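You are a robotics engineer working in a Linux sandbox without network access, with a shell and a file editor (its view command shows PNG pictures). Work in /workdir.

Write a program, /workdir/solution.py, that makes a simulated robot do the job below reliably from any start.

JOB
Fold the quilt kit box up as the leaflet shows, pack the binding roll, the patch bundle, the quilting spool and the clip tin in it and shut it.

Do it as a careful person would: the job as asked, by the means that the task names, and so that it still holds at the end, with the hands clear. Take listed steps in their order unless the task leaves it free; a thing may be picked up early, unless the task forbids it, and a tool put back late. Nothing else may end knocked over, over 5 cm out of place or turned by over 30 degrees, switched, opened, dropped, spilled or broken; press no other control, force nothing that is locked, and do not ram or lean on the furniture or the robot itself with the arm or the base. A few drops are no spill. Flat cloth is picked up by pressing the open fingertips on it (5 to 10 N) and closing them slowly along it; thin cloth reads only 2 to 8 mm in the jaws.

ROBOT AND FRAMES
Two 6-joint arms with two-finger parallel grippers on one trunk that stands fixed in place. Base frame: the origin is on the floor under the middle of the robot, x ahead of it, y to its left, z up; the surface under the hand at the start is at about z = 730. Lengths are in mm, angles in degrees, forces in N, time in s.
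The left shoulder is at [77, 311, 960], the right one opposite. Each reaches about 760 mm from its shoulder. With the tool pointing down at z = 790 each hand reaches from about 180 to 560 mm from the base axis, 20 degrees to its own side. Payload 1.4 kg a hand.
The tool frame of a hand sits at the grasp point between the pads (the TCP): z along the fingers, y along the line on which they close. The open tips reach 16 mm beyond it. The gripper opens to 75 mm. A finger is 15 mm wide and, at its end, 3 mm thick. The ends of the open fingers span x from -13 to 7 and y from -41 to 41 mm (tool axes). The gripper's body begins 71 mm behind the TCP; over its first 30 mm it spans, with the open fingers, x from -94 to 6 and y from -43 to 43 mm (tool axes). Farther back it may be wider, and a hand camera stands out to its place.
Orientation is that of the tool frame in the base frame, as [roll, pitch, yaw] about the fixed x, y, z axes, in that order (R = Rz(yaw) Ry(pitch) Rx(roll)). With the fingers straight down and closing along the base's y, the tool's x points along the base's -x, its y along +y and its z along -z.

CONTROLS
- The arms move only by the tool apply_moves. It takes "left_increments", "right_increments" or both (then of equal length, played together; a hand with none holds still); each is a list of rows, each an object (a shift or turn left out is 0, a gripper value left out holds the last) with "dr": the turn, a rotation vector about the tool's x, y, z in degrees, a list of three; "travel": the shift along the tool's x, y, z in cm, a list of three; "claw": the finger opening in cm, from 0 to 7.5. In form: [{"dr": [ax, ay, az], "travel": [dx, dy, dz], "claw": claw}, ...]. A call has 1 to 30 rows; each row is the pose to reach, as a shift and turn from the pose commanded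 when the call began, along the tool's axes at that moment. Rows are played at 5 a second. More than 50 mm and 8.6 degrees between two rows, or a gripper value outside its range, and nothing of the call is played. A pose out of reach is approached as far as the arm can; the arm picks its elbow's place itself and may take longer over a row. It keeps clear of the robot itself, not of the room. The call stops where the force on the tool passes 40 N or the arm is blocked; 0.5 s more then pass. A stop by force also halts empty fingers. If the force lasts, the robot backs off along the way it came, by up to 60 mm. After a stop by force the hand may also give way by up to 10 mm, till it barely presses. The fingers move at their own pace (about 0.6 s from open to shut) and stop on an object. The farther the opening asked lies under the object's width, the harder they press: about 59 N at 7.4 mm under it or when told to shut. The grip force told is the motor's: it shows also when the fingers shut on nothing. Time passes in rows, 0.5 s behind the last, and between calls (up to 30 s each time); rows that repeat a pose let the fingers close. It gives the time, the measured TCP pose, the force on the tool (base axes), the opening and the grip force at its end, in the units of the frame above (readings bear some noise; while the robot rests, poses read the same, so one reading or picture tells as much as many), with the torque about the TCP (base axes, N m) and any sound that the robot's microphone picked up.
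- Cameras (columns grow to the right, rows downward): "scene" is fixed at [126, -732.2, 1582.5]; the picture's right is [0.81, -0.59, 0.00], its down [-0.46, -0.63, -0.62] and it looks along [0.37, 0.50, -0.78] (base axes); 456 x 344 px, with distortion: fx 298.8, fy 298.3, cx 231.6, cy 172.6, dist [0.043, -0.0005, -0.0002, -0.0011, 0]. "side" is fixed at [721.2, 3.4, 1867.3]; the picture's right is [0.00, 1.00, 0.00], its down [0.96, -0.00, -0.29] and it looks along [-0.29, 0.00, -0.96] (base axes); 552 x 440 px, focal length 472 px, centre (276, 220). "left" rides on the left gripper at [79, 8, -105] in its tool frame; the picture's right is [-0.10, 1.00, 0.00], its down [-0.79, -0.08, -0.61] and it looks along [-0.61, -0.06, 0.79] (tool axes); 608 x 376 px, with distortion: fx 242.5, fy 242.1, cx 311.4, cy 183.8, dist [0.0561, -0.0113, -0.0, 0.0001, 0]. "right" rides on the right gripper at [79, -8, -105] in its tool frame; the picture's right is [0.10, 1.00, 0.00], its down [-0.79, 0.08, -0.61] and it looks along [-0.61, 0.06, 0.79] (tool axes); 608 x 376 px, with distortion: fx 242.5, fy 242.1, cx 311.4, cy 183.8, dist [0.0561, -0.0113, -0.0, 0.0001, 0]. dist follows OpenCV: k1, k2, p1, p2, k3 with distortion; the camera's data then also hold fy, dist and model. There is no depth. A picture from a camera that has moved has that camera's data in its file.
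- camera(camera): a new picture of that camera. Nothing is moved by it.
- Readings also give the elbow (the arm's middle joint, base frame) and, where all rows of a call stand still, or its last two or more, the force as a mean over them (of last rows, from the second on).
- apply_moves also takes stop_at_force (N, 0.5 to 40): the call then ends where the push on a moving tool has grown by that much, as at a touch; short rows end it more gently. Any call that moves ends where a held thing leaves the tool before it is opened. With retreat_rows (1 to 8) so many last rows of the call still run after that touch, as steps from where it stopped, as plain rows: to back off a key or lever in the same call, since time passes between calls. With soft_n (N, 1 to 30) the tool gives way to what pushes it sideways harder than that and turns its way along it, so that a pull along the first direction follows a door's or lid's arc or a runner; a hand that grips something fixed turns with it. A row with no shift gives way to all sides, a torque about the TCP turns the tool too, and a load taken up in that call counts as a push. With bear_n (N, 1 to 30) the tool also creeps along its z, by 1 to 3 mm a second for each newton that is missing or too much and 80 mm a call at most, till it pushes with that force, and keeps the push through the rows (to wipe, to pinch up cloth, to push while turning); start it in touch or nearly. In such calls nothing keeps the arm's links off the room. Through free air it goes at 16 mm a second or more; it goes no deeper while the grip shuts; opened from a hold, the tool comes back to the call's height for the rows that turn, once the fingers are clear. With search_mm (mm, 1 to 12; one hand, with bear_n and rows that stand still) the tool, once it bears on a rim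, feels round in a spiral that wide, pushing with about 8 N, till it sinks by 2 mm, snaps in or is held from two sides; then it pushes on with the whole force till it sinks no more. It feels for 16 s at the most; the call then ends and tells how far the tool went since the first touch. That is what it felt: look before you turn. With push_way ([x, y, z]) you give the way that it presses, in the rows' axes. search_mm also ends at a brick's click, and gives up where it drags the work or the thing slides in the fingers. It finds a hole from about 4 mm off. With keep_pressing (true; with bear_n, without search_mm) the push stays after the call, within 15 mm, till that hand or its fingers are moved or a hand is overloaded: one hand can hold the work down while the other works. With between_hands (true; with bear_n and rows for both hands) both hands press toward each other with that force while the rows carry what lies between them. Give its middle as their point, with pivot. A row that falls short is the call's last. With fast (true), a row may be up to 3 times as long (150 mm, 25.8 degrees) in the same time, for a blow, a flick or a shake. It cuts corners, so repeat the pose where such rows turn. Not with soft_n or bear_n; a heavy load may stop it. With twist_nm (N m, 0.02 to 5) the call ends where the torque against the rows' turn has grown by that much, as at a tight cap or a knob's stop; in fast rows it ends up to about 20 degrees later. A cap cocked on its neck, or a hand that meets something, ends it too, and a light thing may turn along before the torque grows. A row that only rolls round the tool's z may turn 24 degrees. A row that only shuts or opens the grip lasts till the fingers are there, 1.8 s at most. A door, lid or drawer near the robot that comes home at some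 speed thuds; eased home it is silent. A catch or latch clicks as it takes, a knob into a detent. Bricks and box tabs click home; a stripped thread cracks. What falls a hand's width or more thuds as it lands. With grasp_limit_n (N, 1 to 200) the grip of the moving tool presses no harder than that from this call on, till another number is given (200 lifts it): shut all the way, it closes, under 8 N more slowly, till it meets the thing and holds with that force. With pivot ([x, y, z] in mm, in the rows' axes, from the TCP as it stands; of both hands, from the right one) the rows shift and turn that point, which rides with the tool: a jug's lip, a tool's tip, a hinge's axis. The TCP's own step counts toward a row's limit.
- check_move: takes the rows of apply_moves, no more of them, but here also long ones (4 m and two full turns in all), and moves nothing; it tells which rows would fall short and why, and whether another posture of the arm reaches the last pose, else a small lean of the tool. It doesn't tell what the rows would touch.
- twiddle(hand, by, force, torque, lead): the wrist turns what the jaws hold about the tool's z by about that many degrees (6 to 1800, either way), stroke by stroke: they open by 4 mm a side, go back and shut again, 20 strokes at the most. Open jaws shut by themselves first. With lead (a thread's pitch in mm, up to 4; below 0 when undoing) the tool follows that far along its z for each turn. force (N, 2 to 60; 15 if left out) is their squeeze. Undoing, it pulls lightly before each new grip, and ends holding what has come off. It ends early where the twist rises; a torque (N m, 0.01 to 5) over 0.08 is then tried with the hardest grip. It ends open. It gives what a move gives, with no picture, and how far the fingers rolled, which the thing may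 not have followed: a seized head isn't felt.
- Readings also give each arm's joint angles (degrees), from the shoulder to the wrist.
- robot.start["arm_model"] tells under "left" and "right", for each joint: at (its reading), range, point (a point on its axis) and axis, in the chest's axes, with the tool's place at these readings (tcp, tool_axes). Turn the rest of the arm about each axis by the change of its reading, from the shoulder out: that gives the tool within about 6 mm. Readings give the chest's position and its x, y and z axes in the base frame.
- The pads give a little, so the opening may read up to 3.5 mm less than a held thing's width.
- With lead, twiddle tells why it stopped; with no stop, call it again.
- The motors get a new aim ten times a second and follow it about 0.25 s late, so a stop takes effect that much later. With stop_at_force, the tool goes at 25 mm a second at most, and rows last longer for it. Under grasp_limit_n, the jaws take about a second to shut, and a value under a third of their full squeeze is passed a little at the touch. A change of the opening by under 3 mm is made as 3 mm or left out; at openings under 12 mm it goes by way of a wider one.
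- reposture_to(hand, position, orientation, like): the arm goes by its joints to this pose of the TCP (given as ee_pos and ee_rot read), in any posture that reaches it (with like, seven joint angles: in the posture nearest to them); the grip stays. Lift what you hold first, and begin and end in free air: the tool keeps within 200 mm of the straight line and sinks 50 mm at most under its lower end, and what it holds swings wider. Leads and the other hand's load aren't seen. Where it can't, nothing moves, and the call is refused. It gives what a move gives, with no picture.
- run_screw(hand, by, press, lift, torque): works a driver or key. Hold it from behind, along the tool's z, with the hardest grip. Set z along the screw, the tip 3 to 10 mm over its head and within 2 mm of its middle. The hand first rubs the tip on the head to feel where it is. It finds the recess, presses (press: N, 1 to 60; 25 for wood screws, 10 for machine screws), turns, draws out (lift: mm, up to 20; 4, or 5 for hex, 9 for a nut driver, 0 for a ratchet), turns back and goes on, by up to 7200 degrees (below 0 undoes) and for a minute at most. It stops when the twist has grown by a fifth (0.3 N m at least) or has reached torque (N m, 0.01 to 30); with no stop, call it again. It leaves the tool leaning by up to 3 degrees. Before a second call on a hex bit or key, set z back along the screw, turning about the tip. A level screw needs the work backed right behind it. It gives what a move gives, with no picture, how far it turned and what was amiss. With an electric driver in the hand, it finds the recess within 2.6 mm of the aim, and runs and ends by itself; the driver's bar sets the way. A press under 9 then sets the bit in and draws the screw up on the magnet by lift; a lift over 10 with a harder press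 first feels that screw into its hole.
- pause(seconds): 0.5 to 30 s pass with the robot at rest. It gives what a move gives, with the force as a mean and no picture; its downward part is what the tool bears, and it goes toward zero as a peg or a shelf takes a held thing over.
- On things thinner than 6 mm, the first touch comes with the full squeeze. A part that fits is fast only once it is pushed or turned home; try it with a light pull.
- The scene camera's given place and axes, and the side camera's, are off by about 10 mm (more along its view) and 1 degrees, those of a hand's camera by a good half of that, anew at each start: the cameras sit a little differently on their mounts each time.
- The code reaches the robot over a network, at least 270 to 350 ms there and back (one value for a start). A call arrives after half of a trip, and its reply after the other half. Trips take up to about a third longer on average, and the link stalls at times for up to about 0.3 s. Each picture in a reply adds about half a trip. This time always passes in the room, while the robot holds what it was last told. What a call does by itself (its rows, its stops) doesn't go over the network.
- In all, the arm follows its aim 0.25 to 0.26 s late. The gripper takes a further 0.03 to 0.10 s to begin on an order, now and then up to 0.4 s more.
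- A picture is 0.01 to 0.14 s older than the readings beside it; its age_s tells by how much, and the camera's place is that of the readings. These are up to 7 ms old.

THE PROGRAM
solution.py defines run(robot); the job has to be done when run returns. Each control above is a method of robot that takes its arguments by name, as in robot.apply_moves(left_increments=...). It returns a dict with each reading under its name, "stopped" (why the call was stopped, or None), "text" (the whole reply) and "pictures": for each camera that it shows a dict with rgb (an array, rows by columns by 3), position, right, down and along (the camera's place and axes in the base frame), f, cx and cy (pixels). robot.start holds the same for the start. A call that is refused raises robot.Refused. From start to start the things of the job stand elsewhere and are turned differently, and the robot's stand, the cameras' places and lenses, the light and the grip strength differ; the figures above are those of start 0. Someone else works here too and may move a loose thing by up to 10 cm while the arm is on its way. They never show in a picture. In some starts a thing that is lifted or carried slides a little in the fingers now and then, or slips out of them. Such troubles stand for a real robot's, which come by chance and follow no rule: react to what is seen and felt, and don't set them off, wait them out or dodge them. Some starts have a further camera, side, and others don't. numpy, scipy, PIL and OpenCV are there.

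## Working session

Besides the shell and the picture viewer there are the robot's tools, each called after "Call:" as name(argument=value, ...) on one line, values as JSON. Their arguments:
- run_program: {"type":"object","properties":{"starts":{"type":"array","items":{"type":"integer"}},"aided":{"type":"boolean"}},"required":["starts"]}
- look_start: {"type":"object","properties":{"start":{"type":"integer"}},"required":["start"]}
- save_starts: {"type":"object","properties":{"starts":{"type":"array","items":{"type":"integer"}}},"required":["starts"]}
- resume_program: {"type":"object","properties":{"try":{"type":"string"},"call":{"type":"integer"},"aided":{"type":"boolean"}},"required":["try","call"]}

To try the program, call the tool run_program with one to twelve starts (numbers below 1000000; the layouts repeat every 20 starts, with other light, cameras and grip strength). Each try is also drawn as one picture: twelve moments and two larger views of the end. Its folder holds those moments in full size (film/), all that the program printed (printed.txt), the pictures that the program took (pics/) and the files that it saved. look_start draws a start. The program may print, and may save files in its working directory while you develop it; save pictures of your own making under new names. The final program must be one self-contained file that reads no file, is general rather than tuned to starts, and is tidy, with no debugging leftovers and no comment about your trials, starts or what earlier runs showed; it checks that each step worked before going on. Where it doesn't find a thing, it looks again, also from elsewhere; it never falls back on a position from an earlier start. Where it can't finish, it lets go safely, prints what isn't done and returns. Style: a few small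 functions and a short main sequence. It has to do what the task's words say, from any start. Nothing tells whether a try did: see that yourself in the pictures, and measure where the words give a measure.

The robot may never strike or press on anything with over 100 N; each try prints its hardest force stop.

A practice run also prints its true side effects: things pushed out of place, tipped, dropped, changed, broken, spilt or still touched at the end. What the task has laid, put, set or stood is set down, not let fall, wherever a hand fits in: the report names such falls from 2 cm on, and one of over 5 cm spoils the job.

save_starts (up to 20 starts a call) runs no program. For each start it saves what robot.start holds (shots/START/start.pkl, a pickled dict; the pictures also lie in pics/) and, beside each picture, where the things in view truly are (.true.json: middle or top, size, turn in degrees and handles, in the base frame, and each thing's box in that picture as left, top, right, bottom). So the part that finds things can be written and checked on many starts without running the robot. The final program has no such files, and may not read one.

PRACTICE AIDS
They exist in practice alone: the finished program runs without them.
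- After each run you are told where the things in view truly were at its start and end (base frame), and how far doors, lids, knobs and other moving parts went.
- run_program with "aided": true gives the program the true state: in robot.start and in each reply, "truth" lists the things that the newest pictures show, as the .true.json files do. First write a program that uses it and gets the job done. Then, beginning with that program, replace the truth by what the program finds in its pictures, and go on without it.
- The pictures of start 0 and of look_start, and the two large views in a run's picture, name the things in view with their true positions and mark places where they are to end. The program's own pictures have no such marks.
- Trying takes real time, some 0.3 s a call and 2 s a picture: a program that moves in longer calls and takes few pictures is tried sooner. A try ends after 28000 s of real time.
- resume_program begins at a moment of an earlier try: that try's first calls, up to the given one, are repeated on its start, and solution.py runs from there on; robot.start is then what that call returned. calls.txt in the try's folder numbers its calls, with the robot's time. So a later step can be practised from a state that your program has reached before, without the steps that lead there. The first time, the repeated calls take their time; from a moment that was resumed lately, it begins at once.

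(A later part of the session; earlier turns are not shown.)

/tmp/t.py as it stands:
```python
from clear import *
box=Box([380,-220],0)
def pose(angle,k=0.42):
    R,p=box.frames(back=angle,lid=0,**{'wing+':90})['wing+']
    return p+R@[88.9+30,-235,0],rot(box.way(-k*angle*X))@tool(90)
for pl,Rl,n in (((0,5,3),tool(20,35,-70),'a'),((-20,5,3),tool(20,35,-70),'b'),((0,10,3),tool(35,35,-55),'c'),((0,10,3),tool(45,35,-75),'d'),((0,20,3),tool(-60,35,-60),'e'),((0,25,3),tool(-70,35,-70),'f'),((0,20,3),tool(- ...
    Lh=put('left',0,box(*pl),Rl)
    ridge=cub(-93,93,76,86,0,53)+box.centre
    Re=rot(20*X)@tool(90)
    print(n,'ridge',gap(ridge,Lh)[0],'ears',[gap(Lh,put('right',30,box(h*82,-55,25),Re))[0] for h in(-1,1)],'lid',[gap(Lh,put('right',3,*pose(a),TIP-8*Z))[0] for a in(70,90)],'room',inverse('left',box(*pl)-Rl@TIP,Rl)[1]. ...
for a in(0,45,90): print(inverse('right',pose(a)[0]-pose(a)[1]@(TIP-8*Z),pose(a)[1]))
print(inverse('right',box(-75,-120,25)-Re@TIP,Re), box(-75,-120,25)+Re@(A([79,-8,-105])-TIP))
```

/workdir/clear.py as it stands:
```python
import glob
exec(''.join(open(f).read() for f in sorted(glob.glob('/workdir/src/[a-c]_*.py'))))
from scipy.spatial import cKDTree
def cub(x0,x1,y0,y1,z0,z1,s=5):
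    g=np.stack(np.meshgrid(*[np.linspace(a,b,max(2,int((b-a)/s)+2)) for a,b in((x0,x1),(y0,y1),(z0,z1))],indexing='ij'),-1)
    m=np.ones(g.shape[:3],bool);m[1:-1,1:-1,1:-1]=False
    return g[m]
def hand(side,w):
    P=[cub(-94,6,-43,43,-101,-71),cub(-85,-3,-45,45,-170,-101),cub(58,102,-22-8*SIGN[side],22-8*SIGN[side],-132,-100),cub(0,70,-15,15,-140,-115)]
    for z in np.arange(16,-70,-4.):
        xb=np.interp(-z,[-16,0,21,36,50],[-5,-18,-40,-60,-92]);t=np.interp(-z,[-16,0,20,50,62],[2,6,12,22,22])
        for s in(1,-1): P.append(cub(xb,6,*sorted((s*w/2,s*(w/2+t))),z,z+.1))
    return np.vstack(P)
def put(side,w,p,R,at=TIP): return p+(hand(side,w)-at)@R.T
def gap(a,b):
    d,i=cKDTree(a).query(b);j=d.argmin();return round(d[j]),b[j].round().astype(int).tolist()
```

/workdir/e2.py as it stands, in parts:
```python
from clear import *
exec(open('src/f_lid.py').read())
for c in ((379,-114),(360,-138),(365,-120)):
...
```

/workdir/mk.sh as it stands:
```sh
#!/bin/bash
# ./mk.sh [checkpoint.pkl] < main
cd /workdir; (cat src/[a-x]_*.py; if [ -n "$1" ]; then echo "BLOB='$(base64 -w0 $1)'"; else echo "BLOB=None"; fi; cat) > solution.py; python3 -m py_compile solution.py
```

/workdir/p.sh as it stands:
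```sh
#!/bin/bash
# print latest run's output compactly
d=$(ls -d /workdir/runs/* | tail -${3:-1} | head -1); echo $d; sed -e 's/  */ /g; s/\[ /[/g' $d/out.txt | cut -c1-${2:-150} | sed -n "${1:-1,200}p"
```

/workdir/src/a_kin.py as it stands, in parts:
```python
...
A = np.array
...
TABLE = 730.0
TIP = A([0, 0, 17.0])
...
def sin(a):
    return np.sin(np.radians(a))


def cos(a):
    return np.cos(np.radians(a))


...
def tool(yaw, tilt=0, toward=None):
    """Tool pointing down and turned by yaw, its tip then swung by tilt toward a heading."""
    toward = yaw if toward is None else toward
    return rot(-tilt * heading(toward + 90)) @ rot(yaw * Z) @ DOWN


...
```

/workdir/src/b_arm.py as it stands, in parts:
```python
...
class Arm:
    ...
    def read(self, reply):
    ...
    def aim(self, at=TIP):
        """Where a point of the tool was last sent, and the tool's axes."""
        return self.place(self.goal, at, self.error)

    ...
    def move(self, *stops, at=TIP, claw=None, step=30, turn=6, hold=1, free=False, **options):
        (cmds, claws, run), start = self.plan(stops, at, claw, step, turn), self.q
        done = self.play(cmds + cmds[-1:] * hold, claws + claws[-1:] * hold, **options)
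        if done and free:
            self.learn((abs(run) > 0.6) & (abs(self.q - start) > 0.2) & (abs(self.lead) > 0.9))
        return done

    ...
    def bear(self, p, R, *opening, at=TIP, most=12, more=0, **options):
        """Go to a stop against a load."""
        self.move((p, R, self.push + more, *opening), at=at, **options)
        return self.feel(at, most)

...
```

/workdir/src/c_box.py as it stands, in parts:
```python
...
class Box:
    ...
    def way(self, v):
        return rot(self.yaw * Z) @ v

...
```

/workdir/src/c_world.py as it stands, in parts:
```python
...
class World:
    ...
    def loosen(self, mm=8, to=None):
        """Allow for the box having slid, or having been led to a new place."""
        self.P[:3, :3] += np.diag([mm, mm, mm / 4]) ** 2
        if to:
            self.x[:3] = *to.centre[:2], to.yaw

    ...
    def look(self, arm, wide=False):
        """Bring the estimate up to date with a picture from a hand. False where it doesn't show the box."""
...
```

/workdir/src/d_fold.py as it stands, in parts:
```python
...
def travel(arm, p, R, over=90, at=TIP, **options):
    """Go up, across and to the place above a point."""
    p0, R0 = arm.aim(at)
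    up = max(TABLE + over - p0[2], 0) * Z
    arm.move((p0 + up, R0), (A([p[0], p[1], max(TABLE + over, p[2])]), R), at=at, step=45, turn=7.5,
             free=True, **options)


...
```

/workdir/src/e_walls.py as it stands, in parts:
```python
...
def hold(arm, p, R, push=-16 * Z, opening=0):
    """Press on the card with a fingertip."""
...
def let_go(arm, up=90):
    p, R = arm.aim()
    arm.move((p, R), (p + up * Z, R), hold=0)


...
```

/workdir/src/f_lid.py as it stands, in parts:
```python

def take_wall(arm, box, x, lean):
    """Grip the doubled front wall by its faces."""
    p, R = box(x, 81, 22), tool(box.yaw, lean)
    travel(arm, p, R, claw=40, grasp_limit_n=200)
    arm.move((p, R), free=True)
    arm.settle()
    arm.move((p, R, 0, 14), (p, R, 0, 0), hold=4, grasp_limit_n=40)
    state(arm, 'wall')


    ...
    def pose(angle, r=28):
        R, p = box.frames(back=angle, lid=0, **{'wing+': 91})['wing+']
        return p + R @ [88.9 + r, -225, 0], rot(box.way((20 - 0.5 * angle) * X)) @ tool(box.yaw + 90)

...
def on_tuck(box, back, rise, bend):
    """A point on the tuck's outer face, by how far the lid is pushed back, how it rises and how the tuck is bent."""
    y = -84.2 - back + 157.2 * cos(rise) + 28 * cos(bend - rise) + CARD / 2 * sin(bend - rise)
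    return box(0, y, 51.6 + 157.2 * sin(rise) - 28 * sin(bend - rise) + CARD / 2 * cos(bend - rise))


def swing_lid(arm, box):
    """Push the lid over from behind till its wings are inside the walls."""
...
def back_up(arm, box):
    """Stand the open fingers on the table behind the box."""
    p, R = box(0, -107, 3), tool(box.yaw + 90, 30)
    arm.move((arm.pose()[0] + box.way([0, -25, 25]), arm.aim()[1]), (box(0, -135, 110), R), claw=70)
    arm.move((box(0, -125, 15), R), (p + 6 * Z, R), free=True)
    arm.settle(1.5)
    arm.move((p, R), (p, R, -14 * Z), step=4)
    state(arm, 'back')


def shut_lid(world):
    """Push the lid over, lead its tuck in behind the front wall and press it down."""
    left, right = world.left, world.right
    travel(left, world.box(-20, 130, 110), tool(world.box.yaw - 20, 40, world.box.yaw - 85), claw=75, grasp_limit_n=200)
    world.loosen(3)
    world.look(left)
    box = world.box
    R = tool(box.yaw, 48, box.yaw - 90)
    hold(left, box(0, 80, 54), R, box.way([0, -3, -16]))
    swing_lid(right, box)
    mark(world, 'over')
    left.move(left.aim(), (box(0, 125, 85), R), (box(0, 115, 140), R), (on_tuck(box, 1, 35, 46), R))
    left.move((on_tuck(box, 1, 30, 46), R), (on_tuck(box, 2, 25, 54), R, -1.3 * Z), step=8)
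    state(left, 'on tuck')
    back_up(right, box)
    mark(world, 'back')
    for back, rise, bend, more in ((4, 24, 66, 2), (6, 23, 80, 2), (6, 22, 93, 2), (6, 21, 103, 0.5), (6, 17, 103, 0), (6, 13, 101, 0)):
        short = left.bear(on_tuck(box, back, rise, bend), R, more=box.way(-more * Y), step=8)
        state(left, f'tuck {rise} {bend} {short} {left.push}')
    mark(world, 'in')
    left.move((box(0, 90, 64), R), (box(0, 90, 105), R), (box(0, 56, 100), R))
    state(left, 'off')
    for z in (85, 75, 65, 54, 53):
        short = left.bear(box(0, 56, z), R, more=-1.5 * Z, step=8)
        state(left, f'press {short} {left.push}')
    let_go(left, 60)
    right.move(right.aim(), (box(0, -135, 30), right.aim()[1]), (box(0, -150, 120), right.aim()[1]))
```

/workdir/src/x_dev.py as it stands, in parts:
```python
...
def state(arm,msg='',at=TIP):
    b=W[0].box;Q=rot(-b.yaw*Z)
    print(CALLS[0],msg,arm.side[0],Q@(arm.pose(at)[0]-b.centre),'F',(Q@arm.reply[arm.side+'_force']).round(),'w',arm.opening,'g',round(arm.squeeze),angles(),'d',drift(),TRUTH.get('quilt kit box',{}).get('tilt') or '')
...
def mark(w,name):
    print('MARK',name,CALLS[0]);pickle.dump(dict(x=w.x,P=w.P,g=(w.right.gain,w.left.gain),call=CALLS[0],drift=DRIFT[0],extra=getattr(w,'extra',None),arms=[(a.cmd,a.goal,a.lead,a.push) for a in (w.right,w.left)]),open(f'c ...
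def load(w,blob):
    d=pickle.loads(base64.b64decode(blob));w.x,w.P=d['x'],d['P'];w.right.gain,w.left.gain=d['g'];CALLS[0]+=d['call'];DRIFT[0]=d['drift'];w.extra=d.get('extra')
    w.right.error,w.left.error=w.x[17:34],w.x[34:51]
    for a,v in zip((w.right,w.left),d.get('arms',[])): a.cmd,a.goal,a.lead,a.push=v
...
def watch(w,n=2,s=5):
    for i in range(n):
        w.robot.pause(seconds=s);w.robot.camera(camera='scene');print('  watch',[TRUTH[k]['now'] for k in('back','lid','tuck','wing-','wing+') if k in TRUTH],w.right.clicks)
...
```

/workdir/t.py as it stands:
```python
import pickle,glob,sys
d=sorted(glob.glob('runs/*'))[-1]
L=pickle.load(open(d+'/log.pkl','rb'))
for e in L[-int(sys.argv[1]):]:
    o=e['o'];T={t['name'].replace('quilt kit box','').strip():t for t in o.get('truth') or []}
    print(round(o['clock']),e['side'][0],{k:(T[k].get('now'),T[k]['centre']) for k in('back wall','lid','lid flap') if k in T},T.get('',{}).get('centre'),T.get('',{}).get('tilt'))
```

View /workdir/runs/096_start16/film.png

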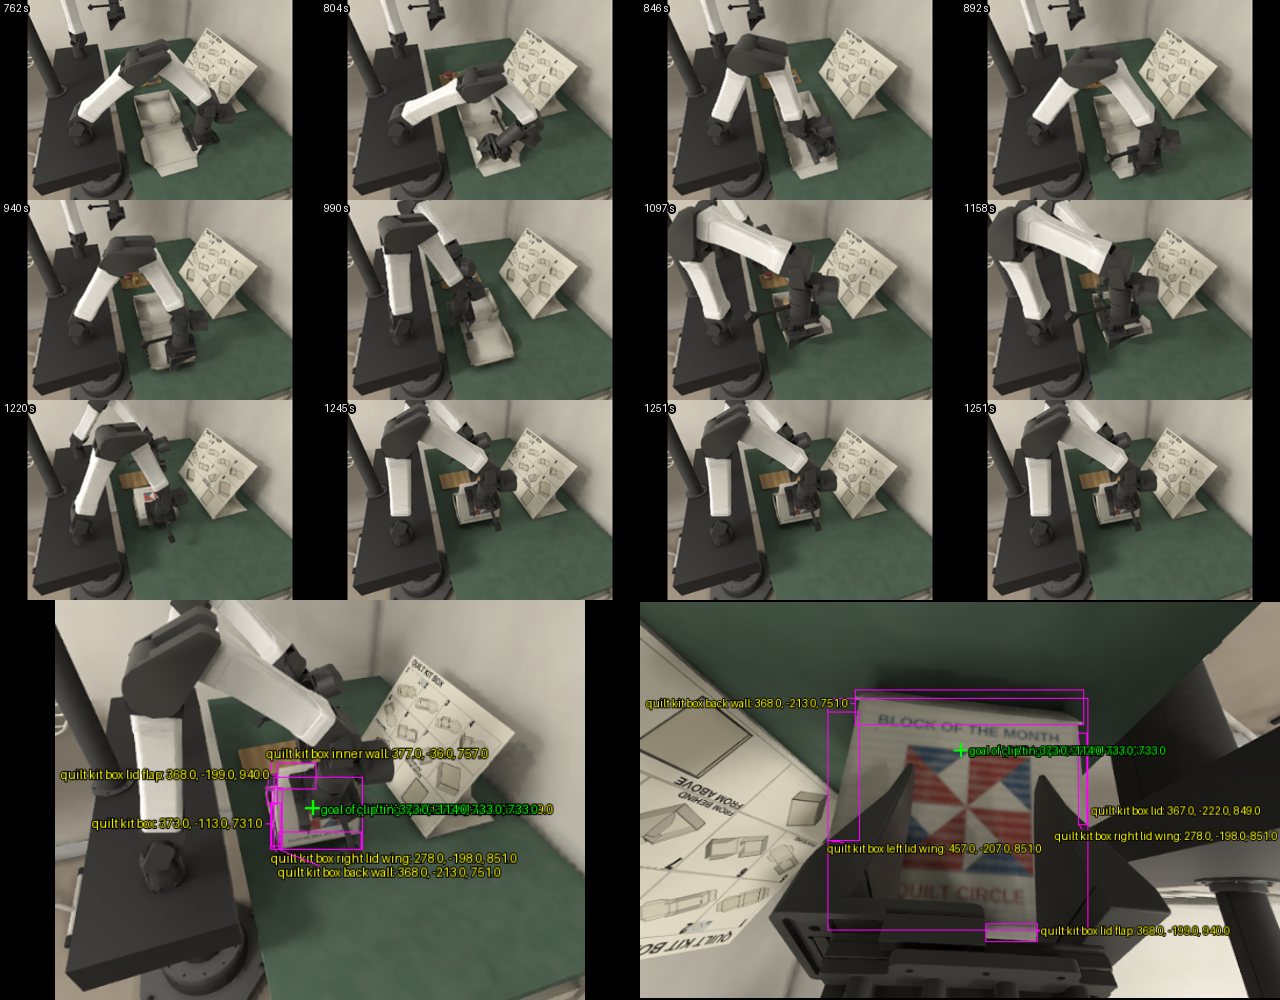

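```bash
cd /workdir && python3 - <<'E'
s=open('src/f_lid.py').read()
i=s.index("def shut_lid")
s=s[:i]+'''def lead_tuck(arm, box, R):
    """Bend the tuck with one fingertip while the other keeps the lid down, and lower it behind the front wall."""
    at = TIP + FORK / 2 * Y
    for back, rise, bend, more in ((5, 25, 62, 1.5), (9, 25, 76, 1.5), (9, 24, 90, 1.5), (9, 23, 102, 0.5), (9, 21, 104, 0),
                                   (9, 17, 104, 0), (9, 13, 102, 0)):
        short = arm.bear(on_tuck(box, back, rise, bend), R, at=at, more=box.way(-more * Y), step=8)
        state(arm, f'tuck {rise} {bend} {short} {arm.push}', at)


def press_lid(arm, box):
    """Swing the lower finger clear of the front wall, and press the lid home with the upper one."""
    at, R = lambda opening: TIP - opening / 2 * Y, tool(box.yaw, 25, box.yaw - 90)
    p = arm.pose(at(FORK))[0]
    arm.move((p, R, -2 * Z, FORK), (p, R, -2 * Z, 56), at=at, turn=4)
    state(arm, 'clear', at(56))
    for z in (72, 62, 54, 53, 53):
        short = arm.bear(A([*p[:2], TABLE + z]) + box.way(3 * Y), R, at=at(56), more=-1.5 * Z, step=8)
        state(arm, f'press {short} {arm.push}', at(56))


def shut_lid(world):
    """Push the lid over, lead its tuck in behind the front wall and press it down."""
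    left, right = world.left, world.right
    travel(left, world.box(-20, 130, 110), tool(world.box.yaw - 20, 40, world.box.yaw - 85), claw=75, grasp_limit_n=200)
    world.loosen(3)
    world.look(left)
    box = world.box
    R, at = tool(box.yaw, 48, box.yaw - 90), TIP + FORK / 2 * Y
    hold(left, box(0, 80, 54), R, box.way([0, -3, -16]))
    swing_lid(right, box)
    mark(world, 'over')
    left.move(left.aim(), (box(0, 125, 85), R), hold=0)
    left.move((box(0, 120, 140), R), (on_tuck(box, 1, 35, 46), R), at=at, claw=FORK)
    left.move((on_tuck(box, 1, 30, 46), R), (on_tuck(box, 2, 25, 54), R, -1.3 * Z), at=at, step=8)
    state(left, 'on tuck', at)
    back_up(right, box)
    mark(world, 'back')
    lead_tuck(left, box, R)
    mark(world, 'in')
    press_lid(left, box)
    let_go(left, 60)
    right.move(right.aim(), (box(0, -135, 30), right.aim()[1]), (box(0, -150, 120), right.aim()[1]))
'''
s=s.replace("28 * cos(bend - rise)","31 * cos(bend - rise)").replace("28 * sin(bend - rise)","31 * sin(bend - rise)")
s=s.replace("\n\ndef take_wall","\n\nFORK = 35\n\n\ndef take_wall",1)
open('src/f_lid.py','w').write(s)
E
./mk.sh runs/096_start16/ck_packed.pkl <<'E'
def main(w):
    shut_lid(w)
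    watch(w,2)
E
```

```text
(no output)
```

Call:
resume_program(try="096_start16", call=621, aided=true)

```text
start 16: the program ran to its end; ended at 1252 s after 45 calls; force stops 0; side effects: none; picture: runs/097_start16/film.png
truly, at the start (base frame, mm): quilt kit box middle [431.0, -170.0, 731.0], turned 176.0 degrees; binding roll middle [299.0, 189.0, 753.0], turned -90.0 degrees; quilt kit box inside top [431.0, -172.0, 733.0], turned 176.0 degrees; patch bundle middle [423.0, 125.0, 749.0], turned -86.0 degrees; quilting spool middle [326.0, 117.0, 755.0], turned -90.0 degrees; clip tin middle [401.0, 195.0, 747.0], turned -93.0 degrees; quilt kit box right front ear middle [321.0, -52.0, 731.0], turned to -0.0 degrees (shut 90.0, open 0.0); quilt kit box right side middle [313.0, -161.0, 731.0], turned to 0.0 degrees (shut 90.0, open 0.0); parts board middle [361.0, 157.0, 734.0], turned -90.0 degrees; quilt kit box front wall middle [439.0, -61.0, 731.0], turned to -0.0 degrees (shut 90.0, open 0.0); quilt kit box right back ear middle [305.0, -270.0, 731.0], turned to 0.0 degrees (shut 90.0, open 0.0); quilt kit box wall top middle [441.0, -33.0, 731.0], turned to -0.0 degrees (shut 90.0, open 0.0); quilt kit box inner wall middle [444.0, -5.0, 731.0], turned to -0.0 degrees (shut 90.0, open 0.0); quilt kit box back wall middle [423.0, -279.0, 731.0], turned to -0.0 degrees (shut 90.0, open 0.0); quilt kit box right lid wing middle [307.0, -378.0, 731.0], turned to 0.0 degrees (shut 90.0, open 0.0); quilt kit box left front ear middle [558.0, -69.0, 731.0], turned to -0.0 degrees (shut 90.0, open 0.0)
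truly, at the end (base frame, mm): quilt kit box middle [372.0, -123.0, 731.0], turned 177.0 degrees; binding roll middle [411.0, -104.0, 748.0], turned -128.0 degrees; quilt kit box inside top [372.0, -125.0, 733.0], turned 177.0 degrees; patch bundle middle [409.0, -162.0, 744.0], turned -93.0 degrees; quilting spool middle [338.0, -93.0, 750.0], turned -130.0 degrees; clip tin middle [335.0, -151.0, 742.0], turned 177.0 degrees; quilt kit box lid flap middle [377.0, -53.0, 802.0], turned to 89.2 degrees (shut 90.0, open 0.0); quilt kit box wall top middle [377.0, -42.0, 782.0], turned to 88.7 degrees (shut 90.0, open 0.0); quilt kit box inner wall middle [377.0, -46.0, 757.0], turned to 90.5 degrees (shut 90.0, open 0.0); quilt kit box front wall middle [377.0, -39.0, 757.0], turned to 89.4 degrees (shut 90.0, open 0.0); quilt kit box lid middle [372.0, -134.0, 802.0], turned to 79.2 degrees (shut 90.0, open 0.0); quilt kit box back wall middle [367.0, -209.0, 757.0], turned to 86.1 degrees (shut 90.0, open 0.0); quilt kit box left lid wing middle [461.0, -131.0, 784.0], turned to 89.2 degrees (shut 90.0, open 0.0); quilt kit box right lid wing middle [283.0, -121.0, 784.0], turned to 87.9 degrees (shut 90.0, open 0.0); quilt kit box left back ear middle [433.0, -208.0, 756.0], turned to 89.4 degrees (shut 90.0, open 0.0); quilt kit box left side middle [465.0, -129.0, 757.0], turned to 90.7 degrees (shut 90.0, open 0.0)
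truly, parts that move: quilt kit box right front ear turns from 90 (shut) to 0 (open) degrees: -0 at the start, -0 to -0 on the way, -0 at the end; quilt kit box right side turns from 90 (shut) to 0 (open) degrees: 0 at the start, 0 to 89.9 on the way, 89.8 at the end; quilt kit box front wall turns from 90 (shut) to 0 (open) degrees: -0 at the start, -0 to 90.5 on the way, 89.4 at the end; quilt kit box right back ear turns from 90 (shut) to 0 (open) degrees: 0 at the start, 0 to 171.4 on the way, 89.4 at the end; quilt kit box wall top turns from 90 (shut) to 0 (open) degrees: -0 at the start, -0 to 90.4 on the way, 88.7 at the end; quilt kit box inner wall turns from 90 (shut) to 0 (open) degrees: -0 at the start, -0 to 91.1 on the way, 90.5 at the end; quilt kit box back wall turns from 90 (shut) to 0 (open) degrees: -0 at the start, -0.1 to 90.5 on the way, 86.1 at the end; quilt kit box right lid wing turns from 90 (shut) to 0 (open) degrees: 0 at the start, 0 to 87.9 on the way, 87.9 at the end
```

```bash
cd /workdir && ./p.sh 1,300 170 | grep -v 'shut [0-9][0-9] '
```

```text
/workdir/runs/097_start16
623 look l 34 0 [374.2 -116.8 -3.4] moved [3.2 -1.1 -0.7] d [-4.2 2. 1. ] lid=-6(-0) tuck=43(47) back ear-=87(92) wing-=90(86) wing+=98(89)
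626 hold l [0.5 79. 55.3] F [0. 4. 17.] w 0.0 g 34 front=90 top=89 inner=90 tuck=47 side-=90 back ear-=92 wing-=86 side+=91 back ear+=90 wing+=89 d [-4.2 2. 1. ] 
634 shut 109 [1.3 1. -2.5] [0.7 2. 0.1] r [-1.4 -47.2 171.5] F [3. -2. 2.] w 0.0 g 38 back=90 lid=17 d [-4.2 2. 1. ] 
635 shut 125 [1.1 -2.8 -4.2] [1. 1.8 -0.9] r [-1.4 -12.6 158. ] F [-7. -5. -0.] w 0.0 g 38 lid=33 d [-4.2 2. 1. ] 
636 shut 134 [1.3 -4.5 -3.3] [1.2 1.2 -1.4] r [-1.7 4.2 144.9] F [-7. -2. 1.] w 0.0 g 38 lid=43 d [-4.2 2. 1. ] 
637 shut 142 [0.4 -1.9 -4.3] [1.4 1.3 -2.4] r [-0.7 13.3 133.2] F [-0. -1. 4.] w 0.0 g 38 lid=50 d [-4.2 2. 1. ] 
638 shut 150 [-1.6 -1.6 -2.3] [1.3 1.2 -2.8] r [1.3 22.9 117. ] F [0. -0. 5.] w 0.0 g 38 lid=58 d [-4.2 2. 1. ] 
MARK over 638
641 on tuck l [-2. 84.5 105.8] F [-0. 0. 4.] w 35.1 g 0 lid=66 tuck=53 d [-4.2 2. 1. ] 
647 back r [0.4 -109.5 3.5] F [-1. -1. 17.] w 69.8 g 0 d [-4.2 2. 1. ] 
MARK back 647
648 tuck 25 62 [2.9 -0.7 -1.7] [0.3 -2. -1.8] l [-3. 79.4 102.3] F [-8. 6. 3.] w 35.1 g 0 back=87 lid=70 d [-3.2 -0. 0.4] 
649 tuck 25 76 [1.7 -0.4 -0.5] [0.4 -3.7 -2. ] l [-1.7 70.3 95.3] F [-9. 7. 4.] w 35.1 g 0 lid=72 tuck=66 d [-3.2 -5. 0.4] 
650 tuck 24 90 [1.4 -0.5 -2.2] [0.6 -5.7 -2.6] l [-1.5 64.8 90. ] F [-8. 8. 4.] w 35.1 g 1 tuck=84 d [-3.2 -5. -0.1] 
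651 tuck 23 102 [0.2 -4.7 2.3] [0.6 -7.2 -2.8] l [-0.5 63.5 80.6] F [-7. 10. 4.] w 35.1 g 1 lid=78 tuck=89 wing-=88 d [-2.2 -6. -0.1] 
652 tuck 21 104 [-0.4 -4.1 0.7] [0.6 -8.3 -3.2] l [0.1 63. 76.6] F [-1. 8. 5.] w 35.5 g 2 tuck=92 back ear-=89 d [-2.2 -6. -0.1] 
653 tuck 17 104 [-5.1 4.6 -1.6] [0. -7. -2.7] l [5.3 56. 68.3] F [1. 5. 4.] w 35.1 g 1 tuck=110 d [-3.2 -6. -0.1] 
654 tuck 13 102 [-5.1 6.9 -3.7] [-0.6 -5.4 -2.3] l [5.5 55.5 59.7] F [0. 3. 5.] w 35.1 g 1 lid=79 tuck=112 d [-3.2 -6. -0.1] 
MARK in 654
655 clear l [6.2 29.7 85.4] F [6. -5. 0.] w 55.8 g 0 tuck=89 d [-3.2 -6. -0.1] 
656 press [-1.3 5.6 -13.3] [0.1 -0.2 -5.4] l [6.1 29.6 85.3] F [0. -0. 9.] w 55.8 g 0 d [-3.2 -6. -0.1] 
657 press [0.1 6.7 -23.4] [0.7 -1.3 -10.7] l [4.8 28.4 85.4] F [-1. 3. 14.] w 55.8 g 2 d [-3.2 -6. -0.1] 
658 press [1.1 7.8 -31.9] [1.1 -2.1 -11.8] l [3.8 27.3 85.9] F [-4. 5. 22.] w 55.8 g 2 d [-3.2 -6. -0.1] 
659 press [1.2 7.8 -33. ] [1.2 -2.5 -11.7] l [3.7 27.2 86. ] F [-2. 5. 23.] w 55.8 g 3 d [-3.2 -6. -0.1] 
660 press [1.2 7.8 -32.8] [1.3 -2.8 -11.6] l [3.8 27.3 85.8] F [-6. 8. 23.] w 55.8 g 2 d [-3.2 -6. -0.1] 
 watch [86.1, 79.2, 89.2, 87.9, 89.2] 0
 watch [86.1, 79.2, 89.2, 87.9, 89.2] 0
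```

```bash
cd /workdir && python3 - <<'E'
s=open('src/f_lid.py').read()
s=s.replace("p, R = box(0, -107, 3), tool(box.yaw + 90, 30)","p, R = box(0, -95, 3), tool(box.yaw + 90, 30)")
s=s.replace("""((5, 25, 62, 1.5), (9, 25, 76, 1.5), (9, 24, 90, 1.5), (9, 23, 102, 0.5), (9, 21, 104, 0),
                                   (9, 17, 104, 0), (9, 13, 102, 0))""","""((0, 26, 62, 1.5), (0, 26, 76, 1.5), (0, 25, 90, 1.5), (0, 24, 102, 0.5), (0, 21, 104, 0),
                                   (0, 17, 104, 0), (0, 12, 102, 0))""")
s=s.replace("""        short = arm.bear(A([*p[:2], TABLE + z]) + box.way(3 * Y), R, at=at(56), more=-1.5 * Z, step=8)
        state(arm, f'press {short} {arm.push}', at(56))
""","""        arm.move((A([*p[:2], TABLE + z]) + box.way(3 * Y), R, box.way([0, force / 3, -force])), at=at(56), step=8)
        state(arm, f'press {arm.push}', at(56))
""").replace("for z in (72, 62, 54, 53, 53):","for z, force in ((72, 3), (62, 3), (54, 4), (53, 10)):")
open('src/f_lid.py','w').write(s)
E
./mk.sh runs/096_start16/ck_packed.pkl <<'E'
def main(w):
    shut_lid(w)
    watch(w,2)
E
```

```text
(no output)
```

Call:
resume_program(try="096_start16", call=621, aided=true)

```text
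start 16: the program ran to its end; ended at 1256 s after 47 calls; force stops 0; side effects: none; picture: runs/098_start16/film.png
truly, at the start (base frame, mm): quilt kit box middle [431.0, -170.0, 731.0], turned 176.0 degrees; binding roll middle [299.0, 189.0, 753.0], turned -90.0 degrees; quilt kit box inside top [431.0, -172.0, 733.0], turned 176.0 degrees; patch bundle middle [423.0, 125.0, 749.0], turned -86.0 degrees; quilting spool middle [326.0, 117.0, 755.0], turned -90.0 degrees; clip tin middle [401.0, 195.0, 747.0], turned -93.0 degrees; quilt kit box right front ear middle [321.0, -52.0, 731.0], turned to -0.0 degrees (shut 90.0, open 0.0); quilt kit box right side middle [313.0, -161.0, 731.0], turned to 0.0 degrees (shut 90.0, open 0.0); parts board middle [361.0, 157.0, 734.0], turned -90.0 degrees; quilt kit box front wall middle [439.0, -61.0, 731.0], turned to -0.0 degrees (shut 90.0, open 0.0); quilt kit box right back ear middle [305.0, -270.0, 731.0], turned to 0.0 degrees (shut 90.0, open 0.0); quilt kit box wall top middle [441.0, -33.0, 731.0], turned to -0.0 degrees (shut 90.0, open 0.0); quilt kit box inner wall middle [444.0, -5.0, 731.0], turned to -0.0 degrees (shut 90.0, open 0.0); quilt kit box back wall middle [423.0, -279.0, 731.0], turned to -0.0 degrees (shut 90.0, open 0.0); quilt kit box right lid wing middle [307.0, -378.0, 731.0], turned to 0.0 degrees (shut 90.0, open 0.0); quilt kit box left front ear middle [558.0, -69.0, 731.0], turned to -0.0 degrees (shut 90.0, open 0.0)
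truly, at the end (base frame, mm): quilt kit box middle [371.0, -116.0, 731.0], turned 177.0 degrees; binding roll middle [410.0, -97.0, 748.0], turned -127.0 degrees; quilt kit box inside top [371.0, -117.0, 733.0], turned 177.0 degrees; patch bundle middle [408.0, -154.0, 744.0], turned -92.0 degrees; quilting spool middle [337.0, -86.0, 750.0], turned -130.0 degrees; clip tin middle [334.0, -145.0, 742.0], turned 177.0 degrees; quilt kit box wall top middle [375.0, -35.0, 782.0], turned to 88.7 degrees (shut 90.0, open 0.0); quilt kit box inner wall middle [375.0, -39.0, 757.0], turned to 90.5 degrees (shut 90.0, open 0.0); quilt kit box front wall middle [375.0, -31.0, 757.0], turned to 89.4 degrees (shut 90.0, open 0.0); quilt kit box lid flap middle [374.0, -43.0, 754.0], turned to 85.0 degrees (shut 90.0, open 0.0); quilt kit box lid middle [371.0, -123.0, 778.0], turned to 94.8 degrees (shut 90.0, open 0.0); quilt kit box back wall middle [367.0, -201.0, 757.0], turned to 87.6 degrees (shut 90.0, open 0.0); quilt kit box left lid wing middle [460.0, -124.0, 759.0], turned to 89.2 degrees (shut 90.0, open 0.0); quilt kit box left side middle [464.0, -120.0, 757.0], turned to 90.7 degrees (shut 90.0, open 0.0); quilt kit box left back ear middle [433.0, -199.0, 756.0], turned to 89.5 degrees (shut 90.0, open 0.0); quilt kit box right back ear middle [302.0, -194.0, 757.0], turned to 89.6 degrees (shut 90.0, open 0.0)
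truly, parts that move: quilt kit box right front ear turns from 90 (shut) to 0 (open) degrees: -0 at the start, -0 to -0 on the way, -0 at the end; quilt kit box right side turns from 90 (shut) to 0 (open) degrees: 0 at the start, 0 to 89.9 on the way, 89.8 at the end; quilt kit box front wall turns from 90 (shut) to 0 (open) degrees: -0 at the start, -0 to 90.5 on the way, 89.4 at the end; quilt kit box right back ear turns from 90 (shut) to 0 (open) degrees: 0 at the start, 0 to 91.6 on the way, 89.6 at the end; quilt kit box wall top turns from 90 (shut) to 0 (open) degrees: -0 at the start, -0 to 88.7 on the way, 88.7 at the end; quilt kit box inner wall turns from 90 (shut) to 0 (open) degrees: -0 at the start, -0 to 90.5 on the way, 90.5 at the end; quilt kit box back wall turns from 90 (shut) to 0 (open) degrees: -0 at the start, -0 to 90.5 on the way, 87.6 at the end; quilt kit box right lid wing turns from 90 (shut) to 0 (open) degrees: 0 at the start, 0 to 87.9 on the way, 87.9 at the end
```

```bash
cd /workdir && ./p.sh 1,300 170 | grep -v 'shut [0-9]* '; python3 t.py 20 | cut -c1-150
```

```text
/workdir/runs/098_start16
623 look l 36 0 [374.1 -116.9 -3.5] moved [3.2 -1.2 -0.7] d [-4.2 2.1 1.1] lid=-6(-0) tuck=43(47) back ear-=87(92) wing-=90(86) wing+=98(89)
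629 hold l [0.7 78.3 55.2] F [-2. 4. 16.] w 0.0 g 33 front=90 top=89 inner=90 tuck=47 side-=90 back ear-=92 wing-=86 side+=91 back ear+=90 wing+=89 d [-4.2 2.1 1.1] 
MARK over 641
644 on tuck l [-1.2 85.1 104.7] F [-0. -1. 5.] w 35.1 g 0 lid=66 tuck=53 d [-4.2 2.1 1.1] 
650 back r [-2. -98.2 3.6] F [-2. -1. 17.] w 69.8 g 0 d [-4.2 2.1 0.4] 
MARK back 650
651 tuck 26 62 [2.3 -0.7 -0.7] [0.2 -1.8 -1.6] l [-2.3 83.6 104.2] F [-2. 1. 3.] w 35.1 g 0 d [-4.2 2.1 0.4] 
652 tuck 26 76 [2.6 -2.4 0.5] [0.5 -4. -1.9] l [-2.8 80.4 97.2] F [-6. 6. 4.] w 35.1 g 0 tuck=67 d [-4.2 2.1 0.4] 
653 tuck 25 90 [2.6 -0.9 -1.8] [0.7 -6.1 -2.4] l [-2.7 73.4 92.3] F [-8. 9. 4.] w 35.1 g 0 tuck=88 d [-4.2 2.1 0.4] 
654 tuck 24 102 [-1.9 3.7 -1.9] [0.5 -5.7 -2.3] l [2.1 63.7 87.4] F [-6. 8. 3.] w 35.1 g 1 lid=63 tuck=110 d [-4.2 2.1 0.4] 
655 tuck 21 104 [-2.8 5.3 -6.1] [0.2 -4.8 -2.7] l [3.2 62.7 83.4] F [1. 4. 5.] w 35.1 g 1 lid=65 tuck=113 d [-4.2 2.1 0.4] 
656 tuck 17 104 [-2.5 5.6 -5. ] [-0. -3.8 -2.9] l [2.9 63.8 71.6] F [1. 3. 5.] w 35.5 g 2 lid=70 d [-4.2 2.1 0.4] 
657 tuck 12 102 [-2.6 2.5 -2. ] [-0.3 -3.3 -2.8] l [2.7 68.8 55.3] F [1. 2. 5.] w 35.5 g 2 lid=77 tuck=110 d [-4.2 2.1 0.4] 
MARK in 657
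658 clear l [2.9 43.1 79.7] F [6. -5. -0.] w 56.2 g 0 tuck=97 wing-=88 d [-4.2 2.1 0.4] 
659 press [0.1 1. -3. ] l [0.9 48.7 69.4] F [-0. -1. 4.] w 56.2 g 1 lid=83 d [-4.2 2.1 0.4] 
660 press [0.1 1. -3. ] l [0.5 49.6 58.8] F [1. -2. 4.] w 56.2 g 0 lid=88 tuck=92 d [-4.2 2.1 0.4] 
661 press [0.1 1.3 -4. ] l [-1.2 52.1 47.6] F [-0. -1. 4.] w 56.2 g 0 lid=93 tuck=88 d [-4.2 2.1 0.4] 
662 press [0.2 3.3 -10. ] l [-0.8 52.2 47.5] F [0. -3. 11.] w 56.6 g 2 d [-4.2 2.1 0.4] 
 watch [87.6, 94.8, 85.0, 87.9, 89.2] 0
 watch [87.6, 94.8, 85.0, 87.9, 89.2] 0
1211 r {'back wall': (90.4, [368.0, -200.0, 757.0]), 'lid': (66.2, [371.0, -127.0, 813.0]), 'lid flap': (53.0, [375.0, -37.0, 834.0])} [371.0, -116.0,
1213 r {'back wall': (90.3, [368.0, -200.0, 757.0]), 'lid': (66.3, [371.0, -128.0, 813.0]), 'lid flap': (53.0, [375.0, -37.0, 834.0])} [371.0, -116.0,
1215 r {'back wall': (90.3, [368.0, -200.0, 757.0]), 'lid': (66.3, [371.0, -128.0, 813.0]), 'lid flap': (53.0, [375.0, -37.0, 834.0])} [371.0, -116.0,
1216 r {'back wall': (90.3, [368.0, -200.0, 757.0]), 'lid': (66.3, [371.0, -128.0, 813.0]), 'lid flap': (53.0, [375.0, -37.0, 834.0])} [371.0, -116.0,
1218 r {'back wall': (90.3, [368.0, -200.0, 757.0]), 'lid': (66.3, [371.0, -128.0, 813.0]), 'lid flap': (53.1, [375.0, -37.0, 834.0])} [371.0, -116.0,
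1220 r {'back wall': (90.5, [368.0, -200.0, 757.0]), 'lid': (66.1, [371.0, -127.0, 813.0]), 'lid flap': (53.8, [375.0, -37.0, 834.0])} [371.0, -116.0,
1221 l {'back wall': (90.5, [368.0, -200.0, 757.0]), 'lid': (66.1, [371.0, -127.0, 813.0]), 'lid flap': (53.8, [375.0, -37.0, 834.0])} [371.0, -116.0,
1222 l {'back wall': (90.4, [368.0, -200.0, 757.0]), 'lid': (66.9, [371.0, -127.0, 812.0]), 'lid flap': (67.2, [375.0, -40.0, 828.0])} [371.0, -116.0,
1224 l {'back wall': (90.3, [368.0, -200.0, 757.0]), 'lid': (66.9, [371.0, -127.0, 812.0]), 'lid flap': (88.1, [375.0, -46.0, 824.0])} [371.0, -116.0,
1225 l {'back wall': (90.3, [367.0, -200.0, 757.0]), 'lid': (63.4, [371.0, -129.0, 817.0]), 'lid flap': (110.1, [374.0, -56.0, 831.0])} [371.0, -116.0
1226 l {'back wall': (90.3, [367.0, -200.0, 757.0]), 'lid': (64.9, [371.0, -128.0, 815.0]), 'lid flap': (113.3, [374.0, -56.0, 827.0])} [371.0, -116.0
1228 l {'back wall': (90.3, [367.0, -200.0, 757.0]), 'lid': (69.8, [371.0, -126.0, 809.0]), 'lid flap': (114.8, [374.0, -53.0, 815.0])} [371.0, -116.0
1229 l {'back wall': (90.3, [367.0, -200.0, 757.0]), 'lid': (77.4, [371.0, -123.0, 798.0]), 'lid flap': (109.5, [375.0, -48.0, 795.0])} [371.0, -116.0
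1232 l {'back wall': (90.2, [367.0, -200.0, 757.0]), 'lid': (77.6, [371.0, -123.0, 798.0]), 'lid flap': (96.6, [375.0, -44.0, 794.0])} [371.0, -116.0,
1234 l {'back wall': (90.1, [367.0, -200.0, 757.0]), 'lid': (82.7, [371.0, -121.0, 791.0]), 'lid flap': (95.1, [375.0, -42.0, 781.0])} [371.0, -116.0,
1235 l {'back wall': (89.9, [367.0, -200.0, 757.0]), 'lid': (87.6, [371.0, -121.0, 785.0]), 'lid flap': (92.1, [375.0, -42.0, 768.0])} [371.0, -116.0,
1236 l {'back wall': (89.9, [367.0, -200.0, 757.0]), 'lid': (92.6, [371.0, -121.0, 778.0]), 'lid flap': (87.6, [375.0, -42.0, 754.0])} [371.0, -116.0,
1238 l {'back wall': (89.8, [367.0, -200.0, 757.0]), 'lid': (92.6, [371.0, -121.0, 778.0]), 'lid flap': (87.5, [375.0, -42.0, 754.0])} [371.0, -116.0,
1240 l {'back wall': (89.7, [367.0, -200.0, 757.0]), 'lid': (92.7, [371.0, -121.0, 778.0]), 'lid flap': (87.5, [375.0, -42.0, 754.0])} [371.0, -116.0,
1243 r {'back wall': (87.6, [367.0, -201.0, 757.0]), 'lid': (94.8, [371.0, -123.0, 778.0]), 'lid flap': (85.0, [374.0, -43.0, 754.0])} [371.0, -116.0,
```

```bash
cd /workdir
cp -r src /tmp/src_098; ls shots/0 shots/0/pics; cat > t.py <<'E'
import json,glob,pickle,numpy as np,cv2
for s in range(20):
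    T={}
    for f in glob.glob(f'shots/{s}/pics/*.true.json'):
        d=json.load(open(f)); d=d if isinstance(d,list) else d.get('things',d)
        for t in d: T[t['name']]=t
    o=pickle.load(open(f'shots/{s}/start.pkl','rb'))
    b=T['quilt kit box'];p=T.get('parts board')
    print(s,b['centre'][:2],round(b['yaw']%360-180),'board',p and (p['centre'][:2],p['yaw'],p.get('size')),[k for k in T if not k.startswith('quilt kit') and k not in('parts board','binding roll','patch bundle','quilting spool','clip tin')],np.round(o['left_ee_pos']),np.round(o['right_ee_pos']),'side' in o['pictures'])
E
python3 t.py
```

```text
shots/0:
pics
start.pkl

shots/0/pics:
000_left.json
000_left.png
000_left.true.json
000_right.json
000_right.png
000_right.true.json
000_scene.json
000_scene.png
000_scene.true.json
000_side.json
000_side.png
000_side.true.json
0 [444.0, -227.0] -16 board None [] [258. 468. 998.] [ 368. -142.  941.] True
1 [365.0, -74.0] 9 board ([324.0, 247.0], -12.0, [150.0, 230.0, 8.0]) [] [309. 291. 940.] [272. -37. 940.] True
2 [454.0, -306.0] 6 board None [] [363. 464. 942.] [ 357. -265.  940.] True
3 [393.0, -210.0] -39 board None [] [240. 490. 984.] [ 310. -116.  969.] True
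4 [360.0, -199.0] -7 board ([321.0, 155.0], 45.0, [150.0, 230.0, 8.0]) [] [311. 116. 987.] [ 302. -136. 1000.] True
5 [393.0, -274.0] -16 board None [] [367. 459. 942.] [ 311. -245. 1004.] True
6 [449.0, -127.0] -32 board ([387.0, 222.0], 160.0, [150.0, 230.0, 8.0]) [] [328. 223. 941.] [267. -35. 941.] True
7 [414.0, -75.0] 11 board None [] [212. 514. 981.] [323. -74. 941.] True
8 [470.0, -60.0] -13 board ([477.0, 293.0], -42.0, [150.0, 230.0, 8.0]) [] [ 301.  256. 1010.] [268. -57. 993.] True
9 [476.0, -263.0] 8 board ([446.0, 122.0], -38.0, [150.0, 230.0, 8.0]) [] [302. 147. 986.] [ 364. -146.  941.] True
10 [486.0, -195.0] 0 board ([532.0, 168.0], 142.0, [150.0, 230.0, 8.0]) [] [332. 215. 977.] [322. -80. 941.] True
11 [354.0, -296.0] 6 board ([323.0, 53.0], 100.0, [150.0, 230.0, 8.0]) [] [316. 101. 942.] [ 332. -213.  973.] True
12 [396.0, -286.0] 6 board ([393.0, 118.0], -142.0, [150.0, 230.0, 8.0]) [] [310. 119. 967.] [ 302. -140.  980.] True
13 [462.0, -176.0] 10 board ([445.0, 138.0], -98.0, [150.0, 230.0, 8.0]) [] [259. 462. 975.] [ 314. -104.  941.] True
14 [467.0, -165.0] -9 board None [] [ 243.  487. 1011.] [ 308. -120.  942.] True
15 [430.0, -160.0] -4 board None [] [234. 494. 980.] [324. -73. 940.] True
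16 [431.0, -170.0] -4 board ([361.0, 157.0], -90.0, [150.0, 230.0, 8.0]) [] [ 305.  129. 1010.] [258. -83. 983.] True
17 [397.0, -224.0] -37 board None [] [297. 555. 942.] [ 314. -102.  941.] True
18 [443.0, -172.0] -14 board ([496.0, 198.0], 5.0, [150.0, 230.0, 8.0]) [] [ 327.  223. 1008.] [316. -96. 940.] True
19 [472.0, -255.0] 11 board None [] [338. 506. 942.] [ 250. -108. 1014.] True
```

```bash
cd /workdir && cat > t.py <<'E'
import json,glob,pickle,numpy as np,cv2
# top view from side camera: x 100..800 (rows), y -750..500 (cols), 3 mm/px
ims=[]
for s in range(20):
    o=pickle.load(open(f'shots/{s}/start.pkl','rb'));c=o['pictures']['side']
    xs,ys=np.mgrid[100:850:4,-780:500:4];P=np.dstack([xs,ys,xs*0+730.])-c['position']
    v=P@np.c_[c['right'],c['down'],c['along']];uv=(v[...,:2]/v[...,2:]*c['f']+[c['cx'],c['cy']]).astype('f4')
    im=cv2.remap(np.asarray(c['rgb'],'u1'),uv,None,cv2.INTER_LINEAR)[...,::-1].copy()
    for x in(200,400,600):
        for y in(-600,-400,-200,0,200): cv2.circle(im,((y+780)//4,(x-100)//4),1,(0,0,255),-1)
    cv2.putText(im,str(s),(3,15),0,.5,(0,255,255));ims.append(im)
cv2.imwrite('m.png',np.vstack([np.hstack(ims[i:i+4]) for i in range(0,20,4)]))
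E
python3 t.py
```

```text
(no output)
```

View /workdir/m.png

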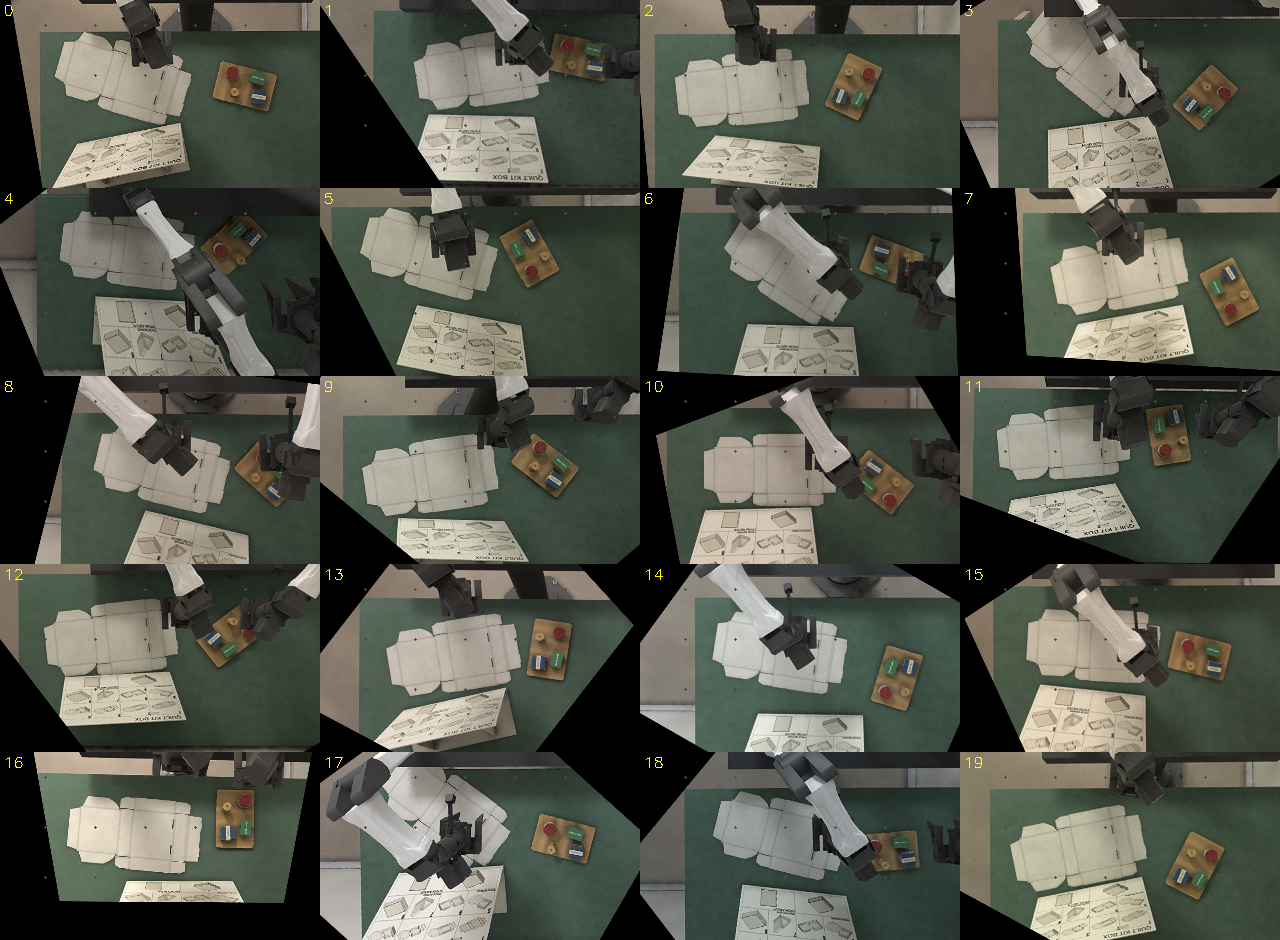

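```bash
cd /workdir && ls runs/051_start16 | grep -v jpg; for r in 042 048 051 067 078; do f=$(ls runs/${r}_*/*.py 2>/dev/null | head -1); [ -n "$f" ] && { echo "== $r"; sed -n '/^def main/,$p' $f; }; done
```

```text
calls.txt
ck_ears.pkl
ck_rolled.pkl
film.png
log.pkl
out.txt
printed.txt
solution.py
== 042
def main(w):
    R,L=w.right,w.left
    park(L)
    survey(w,R,[((-90,0,200),tool(0)),((-70,-30,120),tool(75)),((-30,60,110),tool(-70,25,10)),((-50,-70,110),tool(10,30,80)),((-30,10,110),tool(-30,25,-60))],True);zero()
    b=w.box;goal=Box([np.clip(b.centre[0],360,385)-10,np.clip(b.centre[1],-260,-220)],0)
    mark(w,'survey')
    raise_flap(w,R,'side-',-20,1,goal);mark(w,'near')
    raise_flap(w,R,'side+',20,-1);mark(w,'far')
    lift_flap(w,R,'inner',-25,1,22);mark(w,'inner')
    travel(R,w.box(-20,-200,130),tool(0))
    survey(w,L,[((-90,190,170),tool(-30,10,-60)),((-30,170,120),tool(30,30,-70)),((-20,190,120),tool(-80,25,-50)),((-60,120,120),tool(0,35,-90))]);mark(w,'left')
    b=w.box;p=b(0,40,3);hold(L,p,slant(L,[p],-70,35))
    fold_ear(w,R,'back ear+',150,90,15,-70)
    fold_ear(w,R,'back ear-',150,90,15,-60)
    let_go(L);L.move((b(0,160,120),L.aim()[1]));mark(w,'back')
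== 048
def main(w):
    R,L=w.right,w.left
    travel(L,w.box(-40,260,170),tool(0,10,-70))
    score(w,R,'side+',20,-1)
    score(w,R,'side-',-20,1)
    mark(w,'scored')
== 051
def main(w):
    R,L=w.right,w.left
    b=w.box;CALLS[0]=219
    p,Q=R.pose(TIP-28*Y);R.move((p,Q,-20*Z),at=TIP-28*Y)
    fold_ear(w,L,'front ear-',150,-90,20,45)
    release(R,-1);straddle(R,b,1)
    fold_ear(w,L,'front ear+',150,-55,20)
    mark(w,'ears')
    roll_front(w);mark(w,'rolled')
    w.robot.camera(camera='scene');w.robot.camera(camera='right')
== 067
def main(w):
    R,L=w.right,w.left
    lock_front(w);mark(w,'seated')
    for k in ('front','top','inner','side+','side-','front ear+','front ear-'): w.expect(k,89.5,0.5)
    w.loosen();travel(R,w.box(-60,-120,190),tool(0),claw=75);w.look(R);mark(w,'tray')
    for k in('tuck','lid','wing+','wing-','back'): print(TRUTH.get(k))
    print(TRUTH['quilt kit box'])
== 078
def main(w):
    R,L=w.right,w.left
    zero();park(L)
    shift_box(w,Box([375,-135],0))
    travel(R,w.box(-60,-120,190),tool(0),claw=75);w.look(R);mark(w,'shifted')
    raise_flap(w,R,'wing-',0,-1,springy=True);mark(w,'w1')
    raise_flap(w,R,'wing+',0,1);score(w,R,'wing+',0,1,172);mark(w,'w2')
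    raise_flap(w,R,'tuck',20,-1);mark(w,'tuck')
    travel(R,w.box(-60,-120,190),tool(0),claw=75);w.loosen();w.look(R);mark(w,'flaps')
    take_wall(L,w.box,-60,15);L.move((*L.aim(),-8*Z))
    flatten_ear(w,-1);flatten_ear(w,1);mark(w,'ears')
    raise_lid(w);mark(w,'lidup')
    leave_wall(L);travel(L,w.box(0,200,130),tool(-30),claw=75)
    travel(R,w.box(-60,-200,260),tool(-20),claw=75);w.loosen();w.look(R);mark(w,'lidup2')
    hold_ridge(w);mark(w,'ridge')
    shut_lid(w);mark(w,'down')
    let_go(R,60);state(R,'up')
    travel(R,w.box(-30,-60,220),tool(0),claw=75);w.expect('back',88);w.expect('lid',85);w.loosen();w.look(R);state(R,'end')
    for i in range(3): w.robot.pause(seconds=10);print([TRUTH[k]['now'] for k in('back','lid','tuck','wing-','wing+') if k in TRUTH],R.clicks)
```

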